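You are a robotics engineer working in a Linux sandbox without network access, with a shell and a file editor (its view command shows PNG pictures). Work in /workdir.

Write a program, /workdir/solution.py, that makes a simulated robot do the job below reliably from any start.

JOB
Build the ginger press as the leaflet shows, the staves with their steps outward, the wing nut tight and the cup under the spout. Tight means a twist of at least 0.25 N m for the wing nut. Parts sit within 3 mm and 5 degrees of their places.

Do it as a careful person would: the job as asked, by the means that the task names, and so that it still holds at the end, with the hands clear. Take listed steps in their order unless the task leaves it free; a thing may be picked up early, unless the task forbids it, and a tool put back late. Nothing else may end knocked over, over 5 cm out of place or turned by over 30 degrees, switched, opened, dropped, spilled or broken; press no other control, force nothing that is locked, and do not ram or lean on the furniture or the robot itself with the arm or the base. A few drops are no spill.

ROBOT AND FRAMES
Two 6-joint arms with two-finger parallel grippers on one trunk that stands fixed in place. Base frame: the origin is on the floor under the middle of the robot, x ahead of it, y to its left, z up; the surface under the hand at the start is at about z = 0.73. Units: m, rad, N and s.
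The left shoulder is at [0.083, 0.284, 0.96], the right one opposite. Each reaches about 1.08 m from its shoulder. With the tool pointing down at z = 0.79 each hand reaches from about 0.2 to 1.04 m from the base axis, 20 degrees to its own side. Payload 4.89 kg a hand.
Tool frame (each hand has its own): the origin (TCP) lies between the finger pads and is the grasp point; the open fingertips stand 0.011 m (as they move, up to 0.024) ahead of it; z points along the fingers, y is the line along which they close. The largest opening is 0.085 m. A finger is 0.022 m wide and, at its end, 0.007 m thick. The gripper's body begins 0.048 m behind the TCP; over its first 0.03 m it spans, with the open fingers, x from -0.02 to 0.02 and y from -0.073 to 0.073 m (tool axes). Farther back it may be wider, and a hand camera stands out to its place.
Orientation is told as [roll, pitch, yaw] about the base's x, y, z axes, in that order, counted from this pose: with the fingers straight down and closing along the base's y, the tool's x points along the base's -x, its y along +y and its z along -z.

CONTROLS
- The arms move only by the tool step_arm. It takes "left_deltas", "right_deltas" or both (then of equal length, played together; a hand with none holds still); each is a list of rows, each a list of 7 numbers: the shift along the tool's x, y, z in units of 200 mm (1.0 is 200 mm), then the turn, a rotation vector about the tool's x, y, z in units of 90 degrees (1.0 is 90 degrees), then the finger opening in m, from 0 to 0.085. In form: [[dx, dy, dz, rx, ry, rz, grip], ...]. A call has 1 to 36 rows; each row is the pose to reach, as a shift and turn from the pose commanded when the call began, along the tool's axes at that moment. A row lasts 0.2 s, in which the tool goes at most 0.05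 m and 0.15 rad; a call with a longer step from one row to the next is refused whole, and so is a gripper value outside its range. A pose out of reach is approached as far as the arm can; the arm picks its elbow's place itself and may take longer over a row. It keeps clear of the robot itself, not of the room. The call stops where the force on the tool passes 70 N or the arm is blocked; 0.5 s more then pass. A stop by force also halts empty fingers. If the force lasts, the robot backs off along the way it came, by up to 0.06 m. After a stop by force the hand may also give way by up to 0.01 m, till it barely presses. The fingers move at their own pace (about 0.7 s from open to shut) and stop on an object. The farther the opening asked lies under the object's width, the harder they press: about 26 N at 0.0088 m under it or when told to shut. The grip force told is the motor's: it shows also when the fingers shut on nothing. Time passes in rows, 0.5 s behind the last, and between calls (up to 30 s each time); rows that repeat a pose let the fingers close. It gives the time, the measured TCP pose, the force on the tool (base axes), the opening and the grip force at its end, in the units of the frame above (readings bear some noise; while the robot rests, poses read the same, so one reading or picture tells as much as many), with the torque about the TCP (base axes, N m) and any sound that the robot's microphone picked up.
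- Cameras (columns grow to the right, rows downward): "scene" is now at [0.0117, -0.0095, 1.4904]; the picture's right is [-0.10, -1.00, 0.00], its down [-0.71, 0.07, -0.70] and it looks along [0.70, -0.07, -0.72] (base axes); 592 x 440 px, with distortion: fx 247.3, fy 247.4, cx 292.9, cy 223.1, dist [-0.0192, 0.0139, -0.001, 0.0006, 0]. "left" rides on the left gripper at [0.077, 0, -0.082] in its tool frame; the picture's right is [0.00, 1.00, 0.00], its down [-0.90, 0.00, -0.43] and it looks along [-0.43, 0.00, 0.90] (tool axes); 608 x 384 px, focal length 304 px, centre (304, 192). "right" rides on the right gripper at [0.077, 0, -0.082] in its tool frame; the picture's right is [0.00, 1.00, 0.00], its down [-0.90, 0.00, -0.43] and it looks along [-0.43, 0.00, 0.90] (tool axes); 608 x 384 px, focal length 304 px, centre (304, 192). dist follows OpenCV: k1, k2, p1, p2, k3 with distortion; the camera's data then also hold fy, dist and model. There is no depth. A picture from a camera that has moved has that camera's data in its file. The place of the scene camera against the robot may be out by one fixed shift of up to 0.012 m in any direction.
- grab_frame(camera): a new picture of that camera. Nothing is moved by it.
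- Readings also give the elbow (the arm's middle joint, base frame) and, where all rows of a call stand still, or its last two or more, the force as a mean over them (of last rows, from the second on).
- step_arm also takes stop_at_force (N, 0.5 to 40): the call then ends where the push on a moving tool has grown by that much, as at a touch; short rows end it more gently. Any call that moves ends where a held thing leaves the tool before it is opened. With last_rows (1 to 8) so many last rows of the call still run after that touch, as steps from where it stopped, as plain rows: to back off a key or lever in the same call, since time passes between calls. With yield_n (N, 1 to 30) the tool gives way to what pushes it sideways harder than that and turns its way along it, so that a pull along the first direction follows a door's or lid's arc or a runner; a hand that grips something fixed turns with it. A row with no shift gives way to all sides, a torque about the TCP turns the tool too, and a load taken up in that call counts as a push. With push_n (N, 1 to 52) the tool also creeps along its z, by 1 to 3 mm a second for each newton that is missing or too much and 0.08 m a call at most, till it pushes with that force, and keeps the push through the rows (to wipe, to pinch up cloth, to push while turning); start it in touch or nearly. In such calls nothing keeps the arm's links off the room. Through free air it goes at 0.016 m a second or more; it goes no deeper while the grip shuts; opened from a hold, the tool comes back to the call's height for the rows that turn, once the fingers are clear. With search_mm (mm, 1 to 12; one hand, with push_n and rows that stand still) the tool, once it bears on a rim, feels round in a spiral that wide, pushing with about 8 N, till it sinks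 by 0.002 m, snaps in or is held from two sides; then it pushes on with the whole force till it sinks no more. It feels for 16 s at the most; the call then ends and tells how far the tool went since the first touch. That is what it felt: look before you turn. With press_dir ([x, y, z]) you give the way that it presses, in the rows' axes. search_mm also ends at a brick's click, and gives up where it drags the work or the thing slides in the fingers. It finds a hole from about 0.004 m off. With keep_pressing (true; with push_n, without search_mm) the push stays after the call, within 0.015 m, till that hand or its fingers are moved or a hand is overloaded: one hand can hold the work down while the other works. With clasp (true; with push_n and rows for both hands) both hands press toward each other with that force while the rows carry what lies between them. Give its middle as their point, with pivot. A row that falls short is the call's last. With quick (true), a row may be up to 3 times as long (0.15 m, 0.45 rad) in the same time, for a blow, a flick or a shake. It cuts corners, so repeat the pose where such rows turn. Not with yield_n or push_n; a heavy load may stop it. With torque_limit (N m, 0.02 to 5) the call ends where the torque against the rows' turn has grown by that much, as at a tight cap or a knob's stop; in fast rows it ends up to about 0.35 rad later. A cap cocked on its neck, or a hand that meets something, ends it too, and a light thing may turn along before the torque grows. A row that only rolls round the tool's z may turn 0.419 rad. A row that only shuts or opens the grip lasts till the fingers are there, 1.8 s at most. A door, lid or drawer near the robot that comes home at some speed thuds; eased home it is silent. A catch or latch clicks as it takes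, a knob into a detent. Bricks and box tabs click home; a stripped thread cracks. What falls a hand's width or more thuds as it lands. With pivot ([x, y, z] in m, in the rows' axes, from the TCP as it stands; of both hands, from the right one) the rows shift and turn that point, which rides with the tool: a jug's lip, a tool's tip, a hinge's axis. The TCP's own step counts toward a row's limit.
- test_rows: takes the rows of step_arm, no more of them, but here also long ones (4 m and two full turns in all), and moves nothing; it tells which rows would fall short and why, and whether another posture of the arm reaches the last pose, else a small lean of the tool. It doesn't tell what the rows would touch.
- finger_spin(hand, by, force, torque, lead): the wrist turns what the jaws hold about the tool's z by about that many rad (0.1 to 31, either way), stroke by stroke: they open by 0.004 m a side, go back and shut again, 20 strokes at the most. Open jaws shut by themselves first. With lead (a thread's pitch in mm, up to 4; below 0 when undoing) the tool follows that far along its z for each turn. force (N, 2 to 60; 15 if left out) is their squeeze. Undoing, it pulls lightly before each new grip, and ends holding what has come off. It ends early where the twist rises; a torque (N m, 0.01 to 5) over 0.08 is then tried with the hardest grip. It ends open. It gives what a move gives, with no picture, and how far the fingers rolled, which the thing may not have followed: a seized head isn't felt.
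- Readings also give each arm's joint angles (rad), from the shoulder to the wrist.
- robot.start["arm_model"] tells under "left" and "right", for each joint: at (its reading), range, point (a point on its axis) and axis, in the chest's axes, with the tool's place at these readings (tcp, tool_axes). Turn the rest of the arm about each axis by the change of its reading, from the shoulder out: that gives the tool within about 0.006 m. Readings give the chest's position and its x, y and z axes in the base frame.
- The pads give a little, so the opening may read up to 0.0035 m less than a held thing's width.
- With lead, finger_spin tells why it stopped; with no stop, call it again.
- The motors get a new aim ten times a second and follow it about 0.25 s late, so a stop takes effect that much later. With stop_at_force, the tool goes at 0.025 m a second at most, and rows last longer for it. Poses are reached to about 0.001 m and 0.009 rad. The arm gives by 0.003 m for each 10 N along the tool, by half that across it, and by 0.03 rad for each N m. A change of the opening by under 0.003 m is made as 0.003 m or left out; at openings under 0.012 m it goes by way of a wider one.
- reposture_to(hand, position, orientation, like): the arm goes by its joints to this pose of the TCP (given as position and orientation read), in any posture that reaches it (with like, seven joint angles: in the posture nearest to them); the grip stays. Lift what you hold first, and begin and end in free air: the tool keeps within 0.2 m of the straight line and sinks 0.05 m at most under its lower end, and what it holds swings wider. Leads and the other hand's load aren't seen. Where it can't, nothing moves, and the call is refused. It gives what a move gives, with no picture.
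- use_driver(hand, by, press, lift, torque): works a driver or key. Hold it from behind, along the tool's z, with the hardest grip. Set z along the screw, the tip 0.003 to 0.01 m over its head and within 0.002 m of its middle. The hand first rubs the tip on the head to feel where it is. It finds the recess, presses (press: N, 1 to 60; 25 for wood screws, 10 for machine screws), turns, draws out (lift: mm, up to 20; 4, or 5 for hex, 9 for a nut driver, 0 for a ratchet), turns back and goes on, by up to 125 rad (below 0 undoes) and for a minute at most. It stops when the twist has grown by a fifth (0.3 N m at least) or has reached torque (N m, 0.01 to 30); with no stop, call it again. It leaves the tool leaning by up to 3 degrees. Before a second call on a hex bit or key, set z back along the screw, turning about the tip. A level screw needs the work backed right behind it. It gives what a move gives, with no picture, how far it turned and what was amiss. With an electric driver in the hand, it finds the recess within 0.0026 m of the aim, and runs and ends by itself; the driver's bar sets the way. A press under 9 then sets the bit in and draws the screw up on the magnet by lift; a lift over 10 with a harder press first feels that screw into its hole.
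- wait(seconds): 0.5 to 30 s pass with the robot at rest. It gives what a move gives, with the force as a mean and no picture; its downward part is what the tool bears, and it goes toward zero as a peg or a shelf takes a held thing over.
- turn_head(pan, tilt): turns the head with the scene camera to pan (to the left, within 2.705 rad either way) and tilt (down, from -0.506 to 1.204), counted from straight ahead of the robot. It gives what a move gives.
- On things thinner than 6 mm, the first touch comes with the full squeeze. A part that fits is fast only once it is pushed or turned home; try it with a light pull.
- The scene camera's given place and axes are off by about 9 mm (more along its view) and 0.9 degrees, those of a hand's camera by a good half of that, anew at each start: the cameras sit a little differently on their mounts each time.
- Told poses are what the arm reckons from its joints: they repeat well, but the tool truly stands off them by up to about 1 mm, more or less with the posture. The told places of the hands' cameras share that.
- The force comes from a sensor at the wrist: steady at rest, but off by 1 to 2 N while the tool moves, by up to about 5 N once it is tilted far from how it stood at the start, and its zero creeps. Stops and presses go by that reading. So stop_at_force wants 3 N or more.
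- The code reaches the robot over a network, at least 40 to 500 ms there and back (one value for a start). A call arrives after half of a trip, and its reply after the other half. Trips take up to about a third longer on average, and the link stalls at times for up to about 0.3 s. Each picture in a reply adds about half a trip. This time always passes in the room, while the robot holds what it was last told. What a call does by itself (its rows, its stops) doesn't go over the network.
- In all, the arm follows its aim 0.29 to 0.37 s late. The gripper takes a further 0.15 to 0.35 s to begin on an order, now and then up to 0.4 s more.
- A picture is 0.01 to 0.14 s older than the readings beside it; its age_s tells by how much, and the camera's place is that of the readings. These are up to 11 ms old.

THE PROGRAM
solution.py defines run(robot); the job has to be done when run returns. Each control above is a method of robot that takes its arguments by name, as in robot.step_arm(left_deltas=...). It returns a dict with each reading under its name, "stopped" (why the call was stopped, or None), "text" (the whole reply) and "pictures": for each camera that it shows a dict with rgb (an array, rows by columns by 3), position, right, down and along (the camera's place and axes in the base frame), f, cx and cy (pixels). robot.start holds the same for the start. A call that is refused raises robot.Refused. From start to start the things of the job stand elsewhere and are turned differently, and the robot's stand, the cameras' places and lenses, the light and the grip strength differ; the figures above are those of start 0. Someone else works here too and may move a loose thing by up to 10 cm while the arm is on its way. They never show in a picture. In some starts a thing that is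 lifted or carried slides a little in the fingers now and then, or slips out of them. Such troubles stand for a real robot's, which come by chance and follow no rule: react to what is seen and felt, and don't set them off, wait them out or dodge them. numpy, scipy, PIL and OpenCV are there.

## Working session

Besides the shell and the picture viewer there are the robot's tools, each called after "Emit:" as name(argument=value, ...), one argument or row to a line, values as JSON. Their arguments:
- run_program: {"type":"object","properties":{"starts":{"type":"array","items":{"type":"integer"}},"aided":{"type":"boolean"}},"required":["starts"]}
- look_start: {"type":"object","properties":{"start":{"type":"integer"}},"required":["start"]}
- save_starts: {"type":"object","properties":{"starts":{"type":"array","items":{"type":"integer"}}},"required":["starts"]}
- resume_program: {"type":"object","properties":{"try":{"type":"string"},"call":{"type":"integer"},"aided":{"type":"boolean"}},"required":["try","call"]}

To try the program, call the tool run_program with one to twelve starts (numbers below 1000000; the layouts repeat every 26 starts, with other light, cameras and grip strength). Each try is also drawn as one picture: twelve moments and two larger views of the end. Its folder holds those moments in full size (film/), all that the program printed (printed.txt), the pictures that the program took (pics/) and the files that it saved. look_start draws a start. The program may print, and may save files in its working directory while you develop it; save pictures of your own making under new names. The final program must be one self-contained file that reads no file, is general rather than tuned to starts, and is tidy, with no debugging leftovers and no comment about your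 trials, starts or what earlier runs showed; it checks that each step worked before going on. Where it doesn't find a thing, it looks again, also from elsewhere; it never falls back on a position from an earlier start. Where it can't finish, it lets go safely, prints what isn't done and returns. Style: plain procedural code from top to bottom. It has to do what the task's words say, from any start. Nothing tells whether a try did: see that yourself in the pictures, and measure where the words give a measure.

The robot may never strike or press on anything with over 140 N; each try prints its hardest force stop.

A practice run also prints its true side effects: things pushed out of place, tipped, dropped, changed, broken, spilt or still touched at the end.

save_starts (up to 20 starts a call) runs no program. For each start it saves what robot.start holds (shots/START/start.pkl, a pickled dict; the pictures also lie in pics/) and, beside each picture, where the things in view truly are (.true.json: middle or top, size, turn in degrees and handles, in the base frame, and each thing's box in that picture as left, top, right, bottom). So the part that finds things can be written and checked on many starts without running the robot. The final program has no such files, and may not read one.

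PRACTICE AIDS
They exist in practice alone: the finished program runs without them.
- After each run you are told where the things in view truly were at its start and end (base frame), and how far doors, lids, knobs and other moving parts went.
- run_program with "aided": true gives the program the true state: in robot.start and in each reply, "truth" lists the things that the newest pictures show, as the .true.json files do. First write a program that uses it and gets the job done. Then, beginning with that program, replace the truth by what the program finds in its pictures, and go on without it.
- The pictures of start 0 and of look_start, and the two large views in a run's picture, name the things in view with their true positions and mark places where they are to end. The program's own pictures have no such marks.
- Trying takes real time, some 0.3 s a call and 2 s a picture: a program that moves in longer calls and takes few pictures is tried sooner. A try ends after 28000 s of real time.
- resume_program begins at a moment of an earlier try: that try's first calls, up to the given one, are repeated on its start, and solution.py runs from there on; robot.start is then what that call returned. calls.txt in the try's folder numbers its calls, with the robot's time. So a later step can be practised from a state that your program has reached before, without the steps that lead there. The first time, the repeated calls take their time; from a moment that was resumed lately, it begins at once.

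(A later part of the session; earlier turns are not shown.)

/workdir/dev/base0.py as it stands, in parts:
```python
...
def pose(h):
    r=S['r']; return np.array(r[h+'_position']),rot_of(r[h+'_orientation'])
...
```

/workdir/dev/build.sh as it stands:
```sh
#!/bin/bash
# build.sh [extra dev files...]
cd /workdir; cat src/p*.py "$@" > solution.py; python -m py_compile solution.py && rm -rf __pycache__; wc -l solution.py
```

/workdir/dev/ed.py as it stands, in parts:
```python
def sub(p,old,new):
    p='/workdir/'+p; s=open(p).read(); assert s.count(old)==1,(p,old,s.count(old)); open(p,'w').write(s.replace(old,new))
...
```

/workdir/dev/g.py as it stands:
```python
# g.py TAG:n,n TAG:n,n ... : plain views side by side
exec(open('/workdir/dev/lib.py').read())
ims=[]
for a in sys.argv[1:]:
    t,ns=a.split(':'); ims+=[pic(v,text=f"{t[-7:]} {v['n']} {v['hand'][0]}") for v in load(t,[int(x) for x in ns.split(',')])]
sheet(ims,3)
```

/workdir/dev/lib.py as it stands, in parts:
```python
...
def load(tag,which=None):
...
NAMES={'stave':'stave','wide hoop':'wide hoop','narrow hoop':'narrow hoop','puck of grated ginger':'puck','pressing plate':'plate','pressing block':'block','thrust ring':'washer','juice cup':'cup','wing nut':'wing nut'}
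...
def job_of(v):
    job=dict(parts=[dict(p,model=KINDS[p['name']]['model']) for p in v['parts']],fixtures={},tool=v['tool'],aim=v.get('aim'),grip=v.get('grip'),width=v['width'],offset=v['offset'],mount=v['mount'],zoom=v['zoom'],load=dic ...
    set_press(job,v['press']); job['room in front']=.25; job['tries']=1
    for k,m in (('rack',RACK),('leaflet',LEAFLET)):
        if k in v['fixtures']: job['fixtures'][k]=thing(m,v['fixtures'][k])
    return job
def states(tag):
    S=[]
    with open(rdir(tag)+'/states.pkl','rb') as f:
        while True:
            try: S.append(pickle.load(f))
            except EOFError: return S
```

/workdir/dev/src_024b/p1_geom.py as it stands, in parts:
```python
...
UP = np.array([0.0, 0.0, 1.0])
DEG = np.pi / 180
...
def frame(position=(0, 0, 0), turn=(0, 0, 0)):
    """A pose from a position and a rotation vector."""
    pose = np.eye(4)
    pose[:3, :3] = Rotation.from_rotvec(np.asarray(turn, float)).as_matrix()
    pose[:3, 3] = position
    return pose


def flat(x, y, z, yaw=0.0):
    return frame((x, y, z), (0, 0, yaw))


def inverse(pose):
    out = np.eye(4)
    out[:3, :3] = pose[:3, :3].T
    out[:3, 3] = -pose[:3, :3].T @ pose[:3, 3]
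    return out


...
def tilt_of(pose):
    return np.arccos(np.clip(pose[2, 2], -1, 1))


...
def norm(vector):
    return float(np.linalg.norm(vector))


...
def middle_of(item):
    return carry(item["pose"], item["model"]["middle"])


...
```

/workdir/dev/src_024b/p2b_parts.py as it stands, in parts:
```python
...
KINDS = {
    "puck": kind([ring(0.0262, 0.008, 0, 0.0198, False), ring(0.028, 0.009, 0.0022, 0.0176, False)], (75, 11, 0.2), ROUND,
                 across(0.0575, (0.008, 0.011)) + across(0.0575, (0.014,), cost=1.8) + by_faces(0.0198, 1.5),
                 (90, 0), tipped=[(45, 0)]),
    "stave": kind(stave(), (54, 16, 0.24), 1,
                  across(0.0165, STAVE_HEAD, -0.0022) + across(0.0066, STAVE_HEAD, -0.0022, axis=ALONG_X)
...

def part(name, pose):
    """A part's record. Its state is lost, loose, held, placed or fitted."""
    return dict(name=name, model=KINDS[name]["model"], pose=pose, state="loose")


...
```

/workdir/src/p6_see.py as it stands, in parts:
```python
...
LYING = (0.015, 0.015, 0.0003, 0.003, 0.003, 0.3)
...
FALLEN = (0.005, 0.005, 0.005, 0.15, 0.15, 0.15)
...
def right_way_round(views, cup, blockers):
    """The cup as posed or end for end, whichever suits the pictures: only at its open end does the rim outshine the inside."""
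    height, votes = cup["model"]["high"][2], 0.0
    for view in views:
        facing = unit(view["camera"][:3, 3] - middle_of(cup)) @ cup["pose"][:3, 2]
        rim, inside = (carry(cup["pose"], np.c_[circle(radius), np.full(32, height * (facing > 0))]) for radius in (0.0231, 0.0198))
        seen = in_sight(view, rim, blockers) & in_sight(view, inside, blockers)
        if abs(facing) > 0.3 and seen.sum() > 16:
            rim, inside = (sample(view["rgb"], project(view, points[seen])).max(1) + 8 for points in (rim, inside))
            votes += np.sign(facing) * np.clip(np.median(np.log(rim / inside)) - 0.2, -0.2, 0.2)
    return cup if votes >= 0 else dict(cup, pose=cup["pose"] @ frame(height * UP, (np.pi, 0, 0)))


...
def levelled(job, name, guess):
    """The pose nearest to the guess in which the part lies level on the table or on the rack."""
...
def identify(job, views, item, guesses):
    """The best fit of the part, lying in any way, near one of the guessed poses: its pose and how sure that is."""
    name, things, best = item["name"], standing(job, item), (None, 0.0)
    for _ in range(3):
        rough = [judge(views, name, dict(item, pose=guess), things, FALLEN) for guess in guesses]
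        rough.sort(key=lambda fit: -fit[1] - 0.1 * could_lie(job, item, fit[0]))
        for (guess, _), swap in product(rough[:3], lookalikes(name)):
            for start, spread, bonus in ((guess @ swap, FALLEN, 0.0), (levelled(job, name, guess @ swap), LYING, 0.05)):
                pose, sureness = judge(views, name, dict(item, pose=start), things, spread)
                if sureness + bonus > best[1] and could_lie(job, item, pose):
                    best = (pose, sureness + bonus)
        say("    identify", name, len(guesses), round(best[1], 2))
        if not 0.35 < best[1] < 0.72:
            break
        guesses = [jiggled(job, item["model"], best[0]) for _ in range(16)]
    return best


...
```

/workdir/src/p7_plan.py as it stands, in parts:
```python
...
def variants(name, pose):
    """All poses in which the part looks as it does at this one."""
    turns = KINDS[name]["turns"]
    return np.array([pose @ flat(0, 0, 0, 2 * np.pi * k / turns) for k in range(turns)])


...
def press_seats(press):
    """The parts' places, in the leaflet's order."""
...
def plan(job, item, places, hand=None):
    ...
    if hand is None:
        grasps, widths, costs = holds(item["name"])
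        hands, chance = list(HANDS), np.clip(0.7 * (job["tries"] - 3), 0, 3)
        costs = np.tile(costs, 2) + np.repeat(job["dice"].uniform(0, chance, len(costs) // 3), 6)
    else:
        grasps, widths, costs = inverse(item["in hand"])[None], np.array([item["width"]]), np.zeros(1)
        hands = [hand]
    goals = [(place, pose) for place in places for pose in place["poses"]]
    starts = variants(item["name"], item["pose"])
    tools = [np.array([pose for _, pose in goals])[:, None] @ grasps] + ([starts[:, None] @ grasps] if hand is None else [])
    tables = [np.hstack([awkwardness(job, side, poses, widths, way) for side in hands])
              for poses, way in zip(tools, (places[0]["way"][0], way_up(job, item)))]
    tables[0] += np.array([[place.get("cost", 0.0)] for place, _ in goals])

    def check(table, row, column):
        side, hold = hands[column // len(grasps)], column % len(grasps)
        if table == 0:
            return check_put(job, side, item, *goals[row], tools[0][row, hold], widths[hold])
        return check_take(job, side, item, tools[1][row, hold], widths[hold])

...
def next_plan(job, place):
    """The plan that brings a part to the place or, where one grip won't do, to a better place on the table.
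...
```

```bash
cd /workdir && cat > /tmp/e5.py <<'EOF'
exec(open('/workdir/dev/ed.py').read())
sub('src/p2b_parts.py','''

def part(name, pose):''','''REVERSIBLE = ("puck", "wide hoop", "narrow hoop", "block", "washer")


def turned_over(name, pose):
    """The pose with the part's top and underside swapped."""
    middle = KINDS[name]["model"]["middle"]
    return pose @ frame(middle, (np.pi, 0, 0)) @ frame(-middle)


def top_up(name, pose):
    """The pose, turned over if it is upside down and the part is the same either way."""
    return turned_over(name, pose) if name in REVERSIBLE and pose[2, 2] < 0 else pose


def part(name, pose):''')
s=open('/workdir/src/p2b_parts.py').read().replace('}\nREVERSIBLE','}\nREVERSIBLE'); open('/workdir/src/p2b_parts.py','w').write(s)
sub('src/p6_see.py','''cup["pose"] @ frame(height * UP, (np.pi, 0, 0)))''','''turned_over("cup", cup["pose"]))''')
sub('src/p6_see.py','''            for start, spread, bonus in ((guess @ swap, FALLEN, 0.0), (levelled(job, name, guess @ swap), LYING, 0.05)):
''','''            guess = top_up(name, guess @ swap)
            for start, spread, bonus in ((guess, FALLEN, 0.0), (levelled(job, name, guess), LYING, 0.05)):
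''')
sub('src/p7_plan.py','''    starts = variants(item["name"], item["pose"])
''','''    starts = variants(item["name"], item["pose"])
    if item["name"] in REVERSIBLE and tilt_of(item["pose"]) > 1.0:
        starts = np.concatenate([starts, turned_over(item["name"], starts)])
''')
EOF
python3 /tmp/e5.py; grep -n -B3 -A3 "^REVERSIBLE" src/p2b_parts.py; cat > dev/t49.py <<'EOF'
# hoops lying tilted on the staves: is there a plan?
exec(open('/workdir/dev/lib.py').read())
v=load('025_start28',[6])[0]; job=job_of(v); job['bare spots']=states('024_start28')[-1]['bare']; item=[p for p in job['parts'] if p['name']=='wide hoop'][0]
place=press_seats(job['press'])[12]; P0=top_up('wide hoop',item['pose']); print(item['state'],middle_of(item),tilt_of(P0)/DEG); item['state']='loose'
for a in range(0,360,45):
  for b in (0,60,120):
    item['pose']=job['press']@flat(0,0,0,a*DEG)@inverse(job['press'])@P0@flat(0,0,0,b*DEG); t=time.time()
    st=next_plan(job,place); print(a,b,st and (st['hand'],round(st['cost'],1),st['place']['on_press'],st['width']),'%.0fs'%(time.time()-t),end=' | ')
  print()
EOF
OMP_NUM_THREADS=1 python3 dev/t49.py
```

```text
113-    "cup": kind([ring(0.024, 0.0224, 0.0015, 0.0433, False), prism(circle(0.023), 0, 0.0015)], (-29, 16, 0.2), ROUND,
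114-                across(0.048, (0.026, 0.033)) + by_faces(0.044, 2.0), (90, 0), (180, 0), tipped=[(30, 0)]),
115-}
116:REVERSIBLE = ("puck", "wide hoop", "narrow hoop", "block", "washer")
117-
118-
119-def turned_over(name, pose):
lost [ 0.91179687 -0.00250182  0.82606357] 34.82931213880543
0 0 ('left', np.float64(4.7), False, np.float64(0.0067)) 4s | 0 60 ('left', np.float64(4.5), False, np.float64(0.0067)) 7s | 0 120 ('left', np.float64(5.1), False, np.float64(0.0067)) 9s | 
45 0 ('left', np.float64(1.9), True, np.float64(0.009)) 0s | 45 60 ('left', np.float64(3.7), False, np.float64(0.0067)) 16s | 45 120 ('left', np.float64(2.9), True, np.float64(0.009)) 6s | 
90 0 ('left', np.float64(1.3), True, np.float64(0.009)) 0s | 90 60 ('right', np.float64(3.7), False, np.float64(0.0067)) 22s | 90 120 ('right', np.float64(2.8), True, np.float64(0.009)) 7s | 
135 0 ('right', np.float64(1.3), True, np.float64(0.009)) 0s | 135 60 ('right', np.float64(3.6), False, np.float64(0.0067)) 22s | 135 120 ('right', np.float64(2.9), True, np.float64(0.009)) 7s | 
180 0 ('right', np.float64(1.4), True, np.float64(0.009)) 0s | 180 60 ('right', np.float64(3.8), False, np.float64(0.0067)) 19s | 180 120 ('right', np.float64(2.9), True, np.float64(0.009)) 6s | 
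225 0 ('right', np.float64(1.5), True, np.float64(0.009)) 0s | 225 60 ('right', np.float64(3.5), False, np.float64(0.0067)) 11s | 225 120 ('right', np.float64(2.8), True, np.float64(0.009)) 3s | 
270 0 ('right', np.float64(2.4), True, np.float64(0.009)) 0s | 270 60 ('right', np.float64(4.8), False, np.float64(0.0067)) 6s | 270 120 ('right', np.float64(4.6), False, np.float64(0.0067)) 3s | 
315 0 ('right', np.float64(2.8), True, np.float64(0.009)) 0s | 315 60 ('right', np.float64(7.0), False, np.float64(0.0067)) 3s | 315 120 None 4s | 
```

```bash
cd /workdir && sed -i "s/\[6\])\[0\]/[4])[0]/; s/round(st\['cost'\],1),st\['place'\]\['on_press'\],st\['width'\])/'%.1f'%st['cost'],int(st['place']['on_press']))/" dev/t49.py && OMP_NUM_THREADS=1 python3 dev/t49.py; python3 dev/g.py 025_start28:3,4,5,9,10,11
```

```text
loose [ 0.83412446 -0.04869155  0.85215954] 34.93628061294013
0 0 ('left', '4.1', 1) 5s | 0 60 ('left', '3.9', 1) 2s | 0 120 ('left', '2.4', 1) 2s | 
45 0 ('left', '3.2', 1) 5s | 45 60 ('left', '3.7', 1) 6s | 45 120 ('left', '2.2', 1) 3s | 
90 0 ('left', '2.3', 1) 3s | 90 60 ('right', '3.2', 1) 5s | 90 120 ('right', '2.3', 1) 4s | 
135 0 ('right', '2.1', 1) 3s | 135 60 ('right', '3.3', 1) 5s | 135 120 ('right', '2.1', 1) 2s | 
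180 0 ('right', '2.2', 1) 3s | 180 60 ('right', '3.2', 1) 3s | 180 120 ('right', '2.4', 1) 3s | 
225 0 ('right', '2.3', 1) 3s | 225 60 ('right', '4.1', 1) 4s | 225 120 ('right', '3.1', 1) 3s | 
270 0 ('right', '2.8', 1) 1s | 270 60 None 26s | 270 120 ('left', '3.3', 1) 1s | 
315 0 ('right', '2.8', 1) 1s | 315 60 None 16s | 315 120 ('left', '3.0', 1) 1s | 
```

View /workdir/view/a.png

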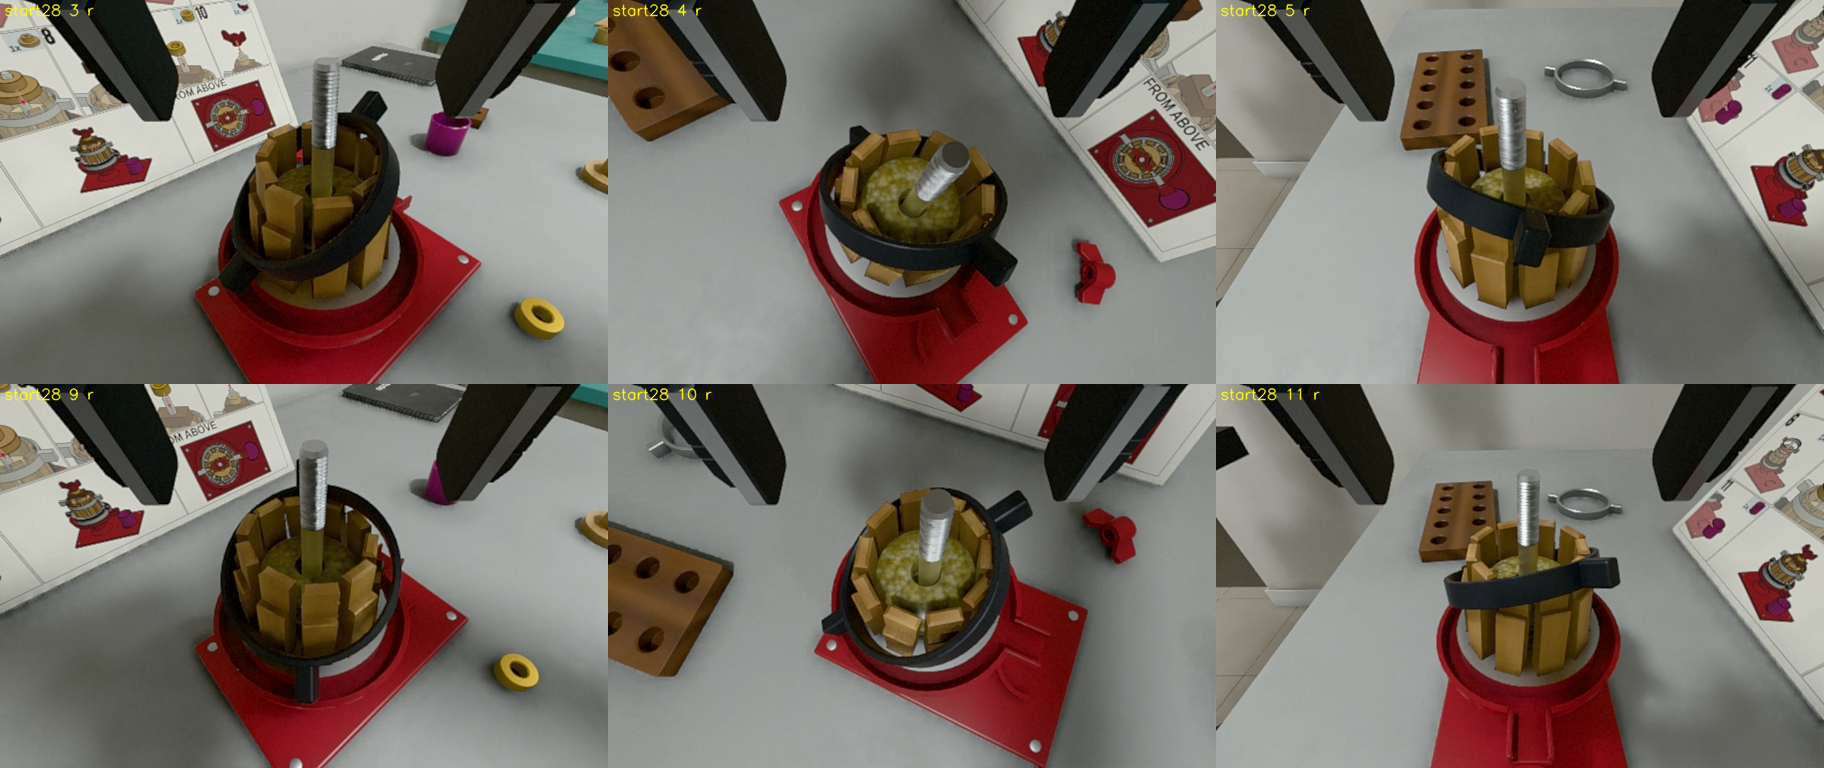

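```bash
cd /workdir && cat dev/audit.py; for r in 020 021 024; do python3 dev/audit.py $r | cut -c1-140; done
```

```text
# audit.py RUNNO: last truth vs places; sheet of last nut and cup pictures
exec(open('/workdir/dev/lib.py').read())
ims=[]
for d in sorted(glob.glob(f'/workdir/runs/{sys.argv[1]}_start*'),key=lambda d:int(d.split('start')[-1])):
    tag=d.split('/')[-1]; V=[]
    try:
        with open(d+'/views.pkl','rb') as f:
            while True: V.append(pickle.load(f))
    except (EOFError,FileNotFoundError): pass
    if not V: continue
    P=V[-1]['press']; T=next((v['truth'] for v in V[::-1] if v['truth'] and sum(t['name'] in NAMES for t in v['truth'])>=16),None); bad=[]
    Z={'stave':[.025],'wide hoop':[.007],'narrow hoop':[.052],'puck':[.01,.03],'plate':[.054],'block':[.076]}
    for t in T or ():
        n=NAMES.get(t['name'])
        if n not in Z: continue
        c=carry(inverse(P),t['centre']); r=np.hypot(*c[:2]); dz=min(abs(c[2]-z) for z in Z[n]); yaw=t['yaw']*DEG-yaw_of(P)
        dy=wrap(yaw-np.arctan2(c[1],c[0])) if n=='stave' else wrap(yaw,np.pi) if 'hoop' in n else wrap(yaw-np.pi/2,np.pi) if n=='block' else 0
        dr=abs(r-.038) if n=='stave' else r; tilt=t['tilt'] if n in('stave','plate') else min(t['tilt'],180-t['tilt'])
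        if dr>.0024 or dz>.002 or abs(dy)>3*DEG or tilt>2: bad.append(f"{n} dr{dr*1e3:.1f} dz{dz*1e3:.1f} yaw{dy/DEG:.0f} tilt{t['tilt']}")
    print(tag,'no truth' if not T else bad[:4] or 'ok')
    for name,at in (('screw',(0,0,.07)),('cup',(0,-.085,-.04))):
        c=[v for v in V if v['tag']==name] or V
        v=load(tag,[c[-1]['n']])[0]; u=np.clip(project(v,carry(P,[at]))[0],(110,110),(498,274)); ims.append(pic(v,sc=1.1,crop=(*u,220,220),text=tag[4:]+' '+str(v['tag'])))
sheet(ims,8)
020_start4 ok
020_start5 ['wide hoop dr162.0 dz79.6 yaw-86 tilt0', 'narrow hoop dr451.9 dz124.6 yaw-42 tilt0', 'plate dr260.3 dz119.6 yaw0 tilt0', 'block 
020_start8 ['stave dr336.6 dz61.4 yaw-96 tilt0', 'stave dr295.2 dz61.4 yaw-96 tilt0', 'stave dr235.3 dz58.4 yaw-104 tilt33', 'stave dr205.9 
020_start9 ok
020_start11 ['wide hoop dr191.5 dz80.3 yaw89 tilt0', 'narrow hoop dr386.4 dz125.3 yaw75 tilt0', 'plate dr208.7 dz120.3 yaw0 tilt0', 'block d
020_start12 ['stave dr0.3 dz0.5 yaw-6 tilt0', 'wide hoop dr2.7 dz0.5 yaw1 tilt0', 'puck dr3.1 dz0.5 yaw0 tilt0', 'plate dr2.7 dz0.5 yaw0 til
020_start13 ok
020_start15 ok
020_start16 ok
020_start17 ok
020_start18 ok
020_start19 ok
021_start21 ok
021_start22 ['stave dr341.7 dz61.0 yaw-127 tilt0', 'stave dr309.3 dz61.0 yaw-131 tilt0', 'stave dr277.6 dz61.0 yaw-136 tilt0', 'stave dr250.
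021_start23 ok
021_start24 ok
021_start25 ['stave dr0.1 dz0.9 yaw3 tilt0', 'puck dr3.0 dz0.9 yaw0 tilt0']
021_start31 ['puck dr2.5 dz0.0 yaw0 tilt0']
021_start34 ['stave dr128.7 dz99.3 yaw-96 tilt90', 'wide hoop dr191.0 dz80.3 yaw-88 tilt0', 'narrow hoop dr430.3 dz125.3 yaw-45 tilt0', 'pla
021_start37 ['puck dr3.1 dz1.0 yaw0 tilt0']
024_start26 ok
024_start27 ['wide hoop dr1.6 dz0.1 yaw4 tilt0', 'narrow hoop dr396.8 dz125.1 yaw-7 tilt0', 'puck dr2.4 dz0.1 yaw0 tilt0', 'plate dr429.6 dz
024_start28 ['stave dr1.6 dz0.0 yaw3 tilt4', 'stave dr3.2 dz0.0 yaw1 tilt5', 'stave dr4.4 dz0.0 yaw-0 tilt5', 'stave dr3.1 dz0.0 yaw3 tilt5'
024_start29 ['stave dr68.4 dz89.1 yaw-92 tilt96', 'wide hoop dr157.8 dz80.1 yaw17 tilt0', 'narrow hoop dr385.2 dz125.1 yaw-7 tilt0', 'plate 
024_start32 ['puck dr2.8 dz0.0 yaw0 tilt0']
024_start33 ['wide hoop dr2.4 dz0.0 yaw0 tilt0']
024_start36 ok
024_start46 ['stave dr1.1 dz0.0 yaw-3 tilt0', 'puck dr2.5 dz0.0 yaw0 tilt0']
```

```bash
cd /workdir && cat > dev/t50.py <<'EOF'
exec(open('/workdir/dev/lib.py').read())
from scipy.optimize import least_squares
for d in sorted(sum((glob.glob(f'/workdir/runs/{r}_start*') for r in sys.argv[1:]),[])):
    V=[]
    with open(d+'/views.pkl','rb') as f:
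        while True:
            try: v=pickle.load(f); v.pop('rgb'); V.append(v)
            except EOFError: break
    P=V[-1]['press']; S={}
    if sum(p['state']=='fitted' for p in V[-1]['parts'])<16: continue
    for v in V:
        if sum(p['state']=='fitted' for p in v['parts'])>=14:
            for t in v['truth'] or ():
                if t['name']=='stave': S[round(np.arctan2(*(np.array(t['centre'][:2])-P[:2,3])[::-1])/(36*DEG))%10]=t['centre'][:2]
    S=np.array(list(S.values())); c=least_squares(lambda x:np.linalg.norm(S-x[:2],axis=1)-x[2],[*P[:2,3],.038]).x[:2]
    H={}
    for v in V:
        k=sum(p['state']=='fitted' for p in v['parts'])
        for t in v['truth'] or ():
            n=NAMES.get(t['name']); r=norm(np.array(t['centre'][:2])-c)
            if n in('puck','wide hoop','narrow hoop','plate','block','washer') and r<.01 and not any(p['state']=='held' and p['name']==n for p in v['parts']):
                H.setdefault(n+('' if n!='puck' else '12'[int(t['centre'][2]-P[2,3]>.02)]),[]).append(r*1e3)
    print(d[-11:],len(S),'off',((c-P[:2,3])*1e3).round(1),' '.join('%s %.1f>%.1f'%(n[:2]+n[-1],h[0],h[-1]) for n,h in H.items()))
print(set(t['name'] for v in V for t in v['truth'] or ()), [t for t in V[-1]['truth']][0])
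EOF
python3 dev/t50.py 020 021 024
```

```text
020_start12 10 off [1.3 0.2] pu1 2.1>2.1 pu2 2.0>2.4 wip 2.0>2.0 nap 2.1>2.1 ple 1.6>1.6 blk 0.3>0.3
020_start13 10 off [-0.  -0.1] pu1 1.0>1.4 pu2 1.1>1.1 wip 0.1>0.1 nap 0.9>0.9 ple 1.0>1.0 blk 0.1>0.1
020_start15 10 off [ 0.4 -0.7] pu1 1.1>1.1 pu2 0.9>0.2 wip 2.1>2.1 nap 0.2>0.2 ple 1.2>1.2 blk 0.2>0.2
020_start16 10 off [-0.7 -0. ] pu1 0.1>0.1 pu2 1.5>1.5 wip 0.9>0.9 nap 0.1>0.1 ple 0.1>0.1 blk 0.1>0.1
020_start17 10 off [-0.7 -0.1] pu1 0.2>0.2 pu2 0.2>0.8 wip 1.0>1.0 nap 0.2>0.2 ple 0.8>0.2 blk 1.0>1.2
020_start18 10 off [-0.5  0.2] pu1 1.6>1.6 pu2 0.2>0.2 wip 0.2>0.2 nap 0.2>0.2 ple 0.9>0.9 blk 0.2>0.2
020_start19 10 off [ 1.  -0.5] pu1 1.5>2.2 pu2 1.5>1.5 wip 0.9>0.9 nap 0.3>0.3 ple 1.2>1.2 blk 1.2>1.2
/020_start4 10 off [0.5 0.9] pu1 1.4>1.4 pu2 0.9>0.9 wip 1.1>1.1 nap 0.2>0.2 ple 0.9>0.9 blk 0.2>0.2
/020_start9 10 off [-0.7 -0.5] pu1 1.1>1.1 pu2 1.1>1.1 wip 0.1>0.1 nap 0.1>0.1 ple 0.1>0.1 blk 1.1>1.1
021_start21 10 off [ 0.4 -0.9] pu1 1.4>1.4 pu2 1.4>1.4 wip 1.0>1.0 nap 1.0>1.0 ple 1.0>1.0 blk 0.0>0.0
021_start23 10 off [ 0.5 -0.7] pu1 1.4>0.9 pu2 1.4>2.2 wip 0.1>0.1 nap 0.1>0.1 ple 1.0>1.0 blk 0.1>0.1
021_start24 10 off [0.4 0.8] pu1 0.0>0.0 pu2 1.0>1.0 wip 0.0>0.0 nap 1.0>1.0 ple 0.0>0.0 blk 0.0>1.0
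021_start25 10 off [-0.6 -0.9] pu1 2.0>2.0 pu2 1.4>2.2 wip 0.0>0.0 nap 0.0>0.0 ple 1.0>1.0 blk 1.0>1.0
021_start31 10 off [-0.6 -1. ] pu1 2.0>2.2 pu2 0.9>0.9 wip 0.1>0.1 nap 0.1>0.1 ple 1.0>1.0 blk 0.1>0.1
021_start37 10 off [0.9 0.3] pu1 1.4>1.4 pu2 2.2>2.2 wip 0.3>0.3 nap 0.8>0.8 ple 1.5>1.5 blk 1.2>1.2
024_start26 10 off [0.  0.8] pu1 1.4>1.4 pu2 1.0>1.0 wip 0.0>0.0 nap 0.0>0.0 ple 1.4>1.0 blk 0.0>0.0
024_start32 10 off [-0.8  0.7] pu1 2.0>2.0 pu2 1.0>1.0 wip 2.2>2.2 nap 1.3>1.3 ple 1.1>1.1 blk 0.9>0.9
024_start33 10 off [0.2 1.1] pu1 2.2>1.4 pu2 0.0>0.0 wip 0.0>1.4 nap 1.0>1.0 ple 1.4>1.0 blk 1.4>1.0
024_start36 10 off [ 0.9 -0.4] pu1 1.1>1.1 pu2 0.1>0.1 wip 0.9>0.9 nap 1.1>1.1 ple 0.1>0.1 blk 0.1>0.1
024_start46 10 off [1.1 0.6] pu1 0.9>0.9 pu2 1.3>1.3 wip 0.2>0.2 nap 0.2>0.2 ple 1.1>0.2 blk 1.1>1.1
{'narrow hoop', 'wide hoop', 'stave', 'pressing block', 'pressing plate', 'puck of grated ginger'} {'name': 'stave', 'centre': [0.899, 0.017, 0.835], 'size': [0.011, 0.016, 0.078], 'yaw': 144.0, 'tilt': 0, 'foot_top_z': [0.796, 0.874]}
```

```bash
cd /workdir && export OMP_NUM_THREADS=1; dev/build.sh dev/dbg.py dev/stress.py; (timeout 500 python3 dev/mock.py 020_start9 0.03 5 > /tmp/m0.txt 2>&1 &); timeout 500 python3 dev/t47.py 0/3 hard 2>&1 | cut -c1-100; sleep 20; cut -c1-400 /tmp/m0.txt
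```

```text
2542 solution.py
020_start11 wide hoop 4 guesses 44 near 1 sure 0.80 err 0 15s 
020_start9 wide hoop 4 guesses 40 near 1 sure 0.80 err 0 15s 
021_start21 stave 3 guesses 3 near 2 sure 0.85 err 0 6s 
021_start24 wide hoop 4 guesses 37 near 1 sure 0.82 err 0 13s 
021_start31 stave 3 guesses 2 near 18 sure 0.73 err 1 9s 
021_start34 stave 3 guesses 1 near 5 sure 0.86 err 0 8s 
024_start28 stave 3 guesses 1 near 1 sure 0.83 err 1 3s 
024_start32 wide hoop 4 guesses 43 near 1 sure 0.76 err 0 16s 
024_start33 narrow hoop 3 guesses 15 near 6 sure 0.73 err 1 18s 
024_start36 stave 3 guesses 4 near 3 sure 0.80 err 0 6s 
024_start36 wide hoop 4 guesses 37 near 1 sure 0.77 err 0 15s 
024_start28 wide hoop 4 guesses 8 near 4 sure 0.75 err 2 8s 
020_start9 120s ['stave slipped out of the left hand', 'stave slipped out of the right hand', 'DONE 696.2'] relays 4 noobs 0 risk  sum 923 slowest route 2.4
```

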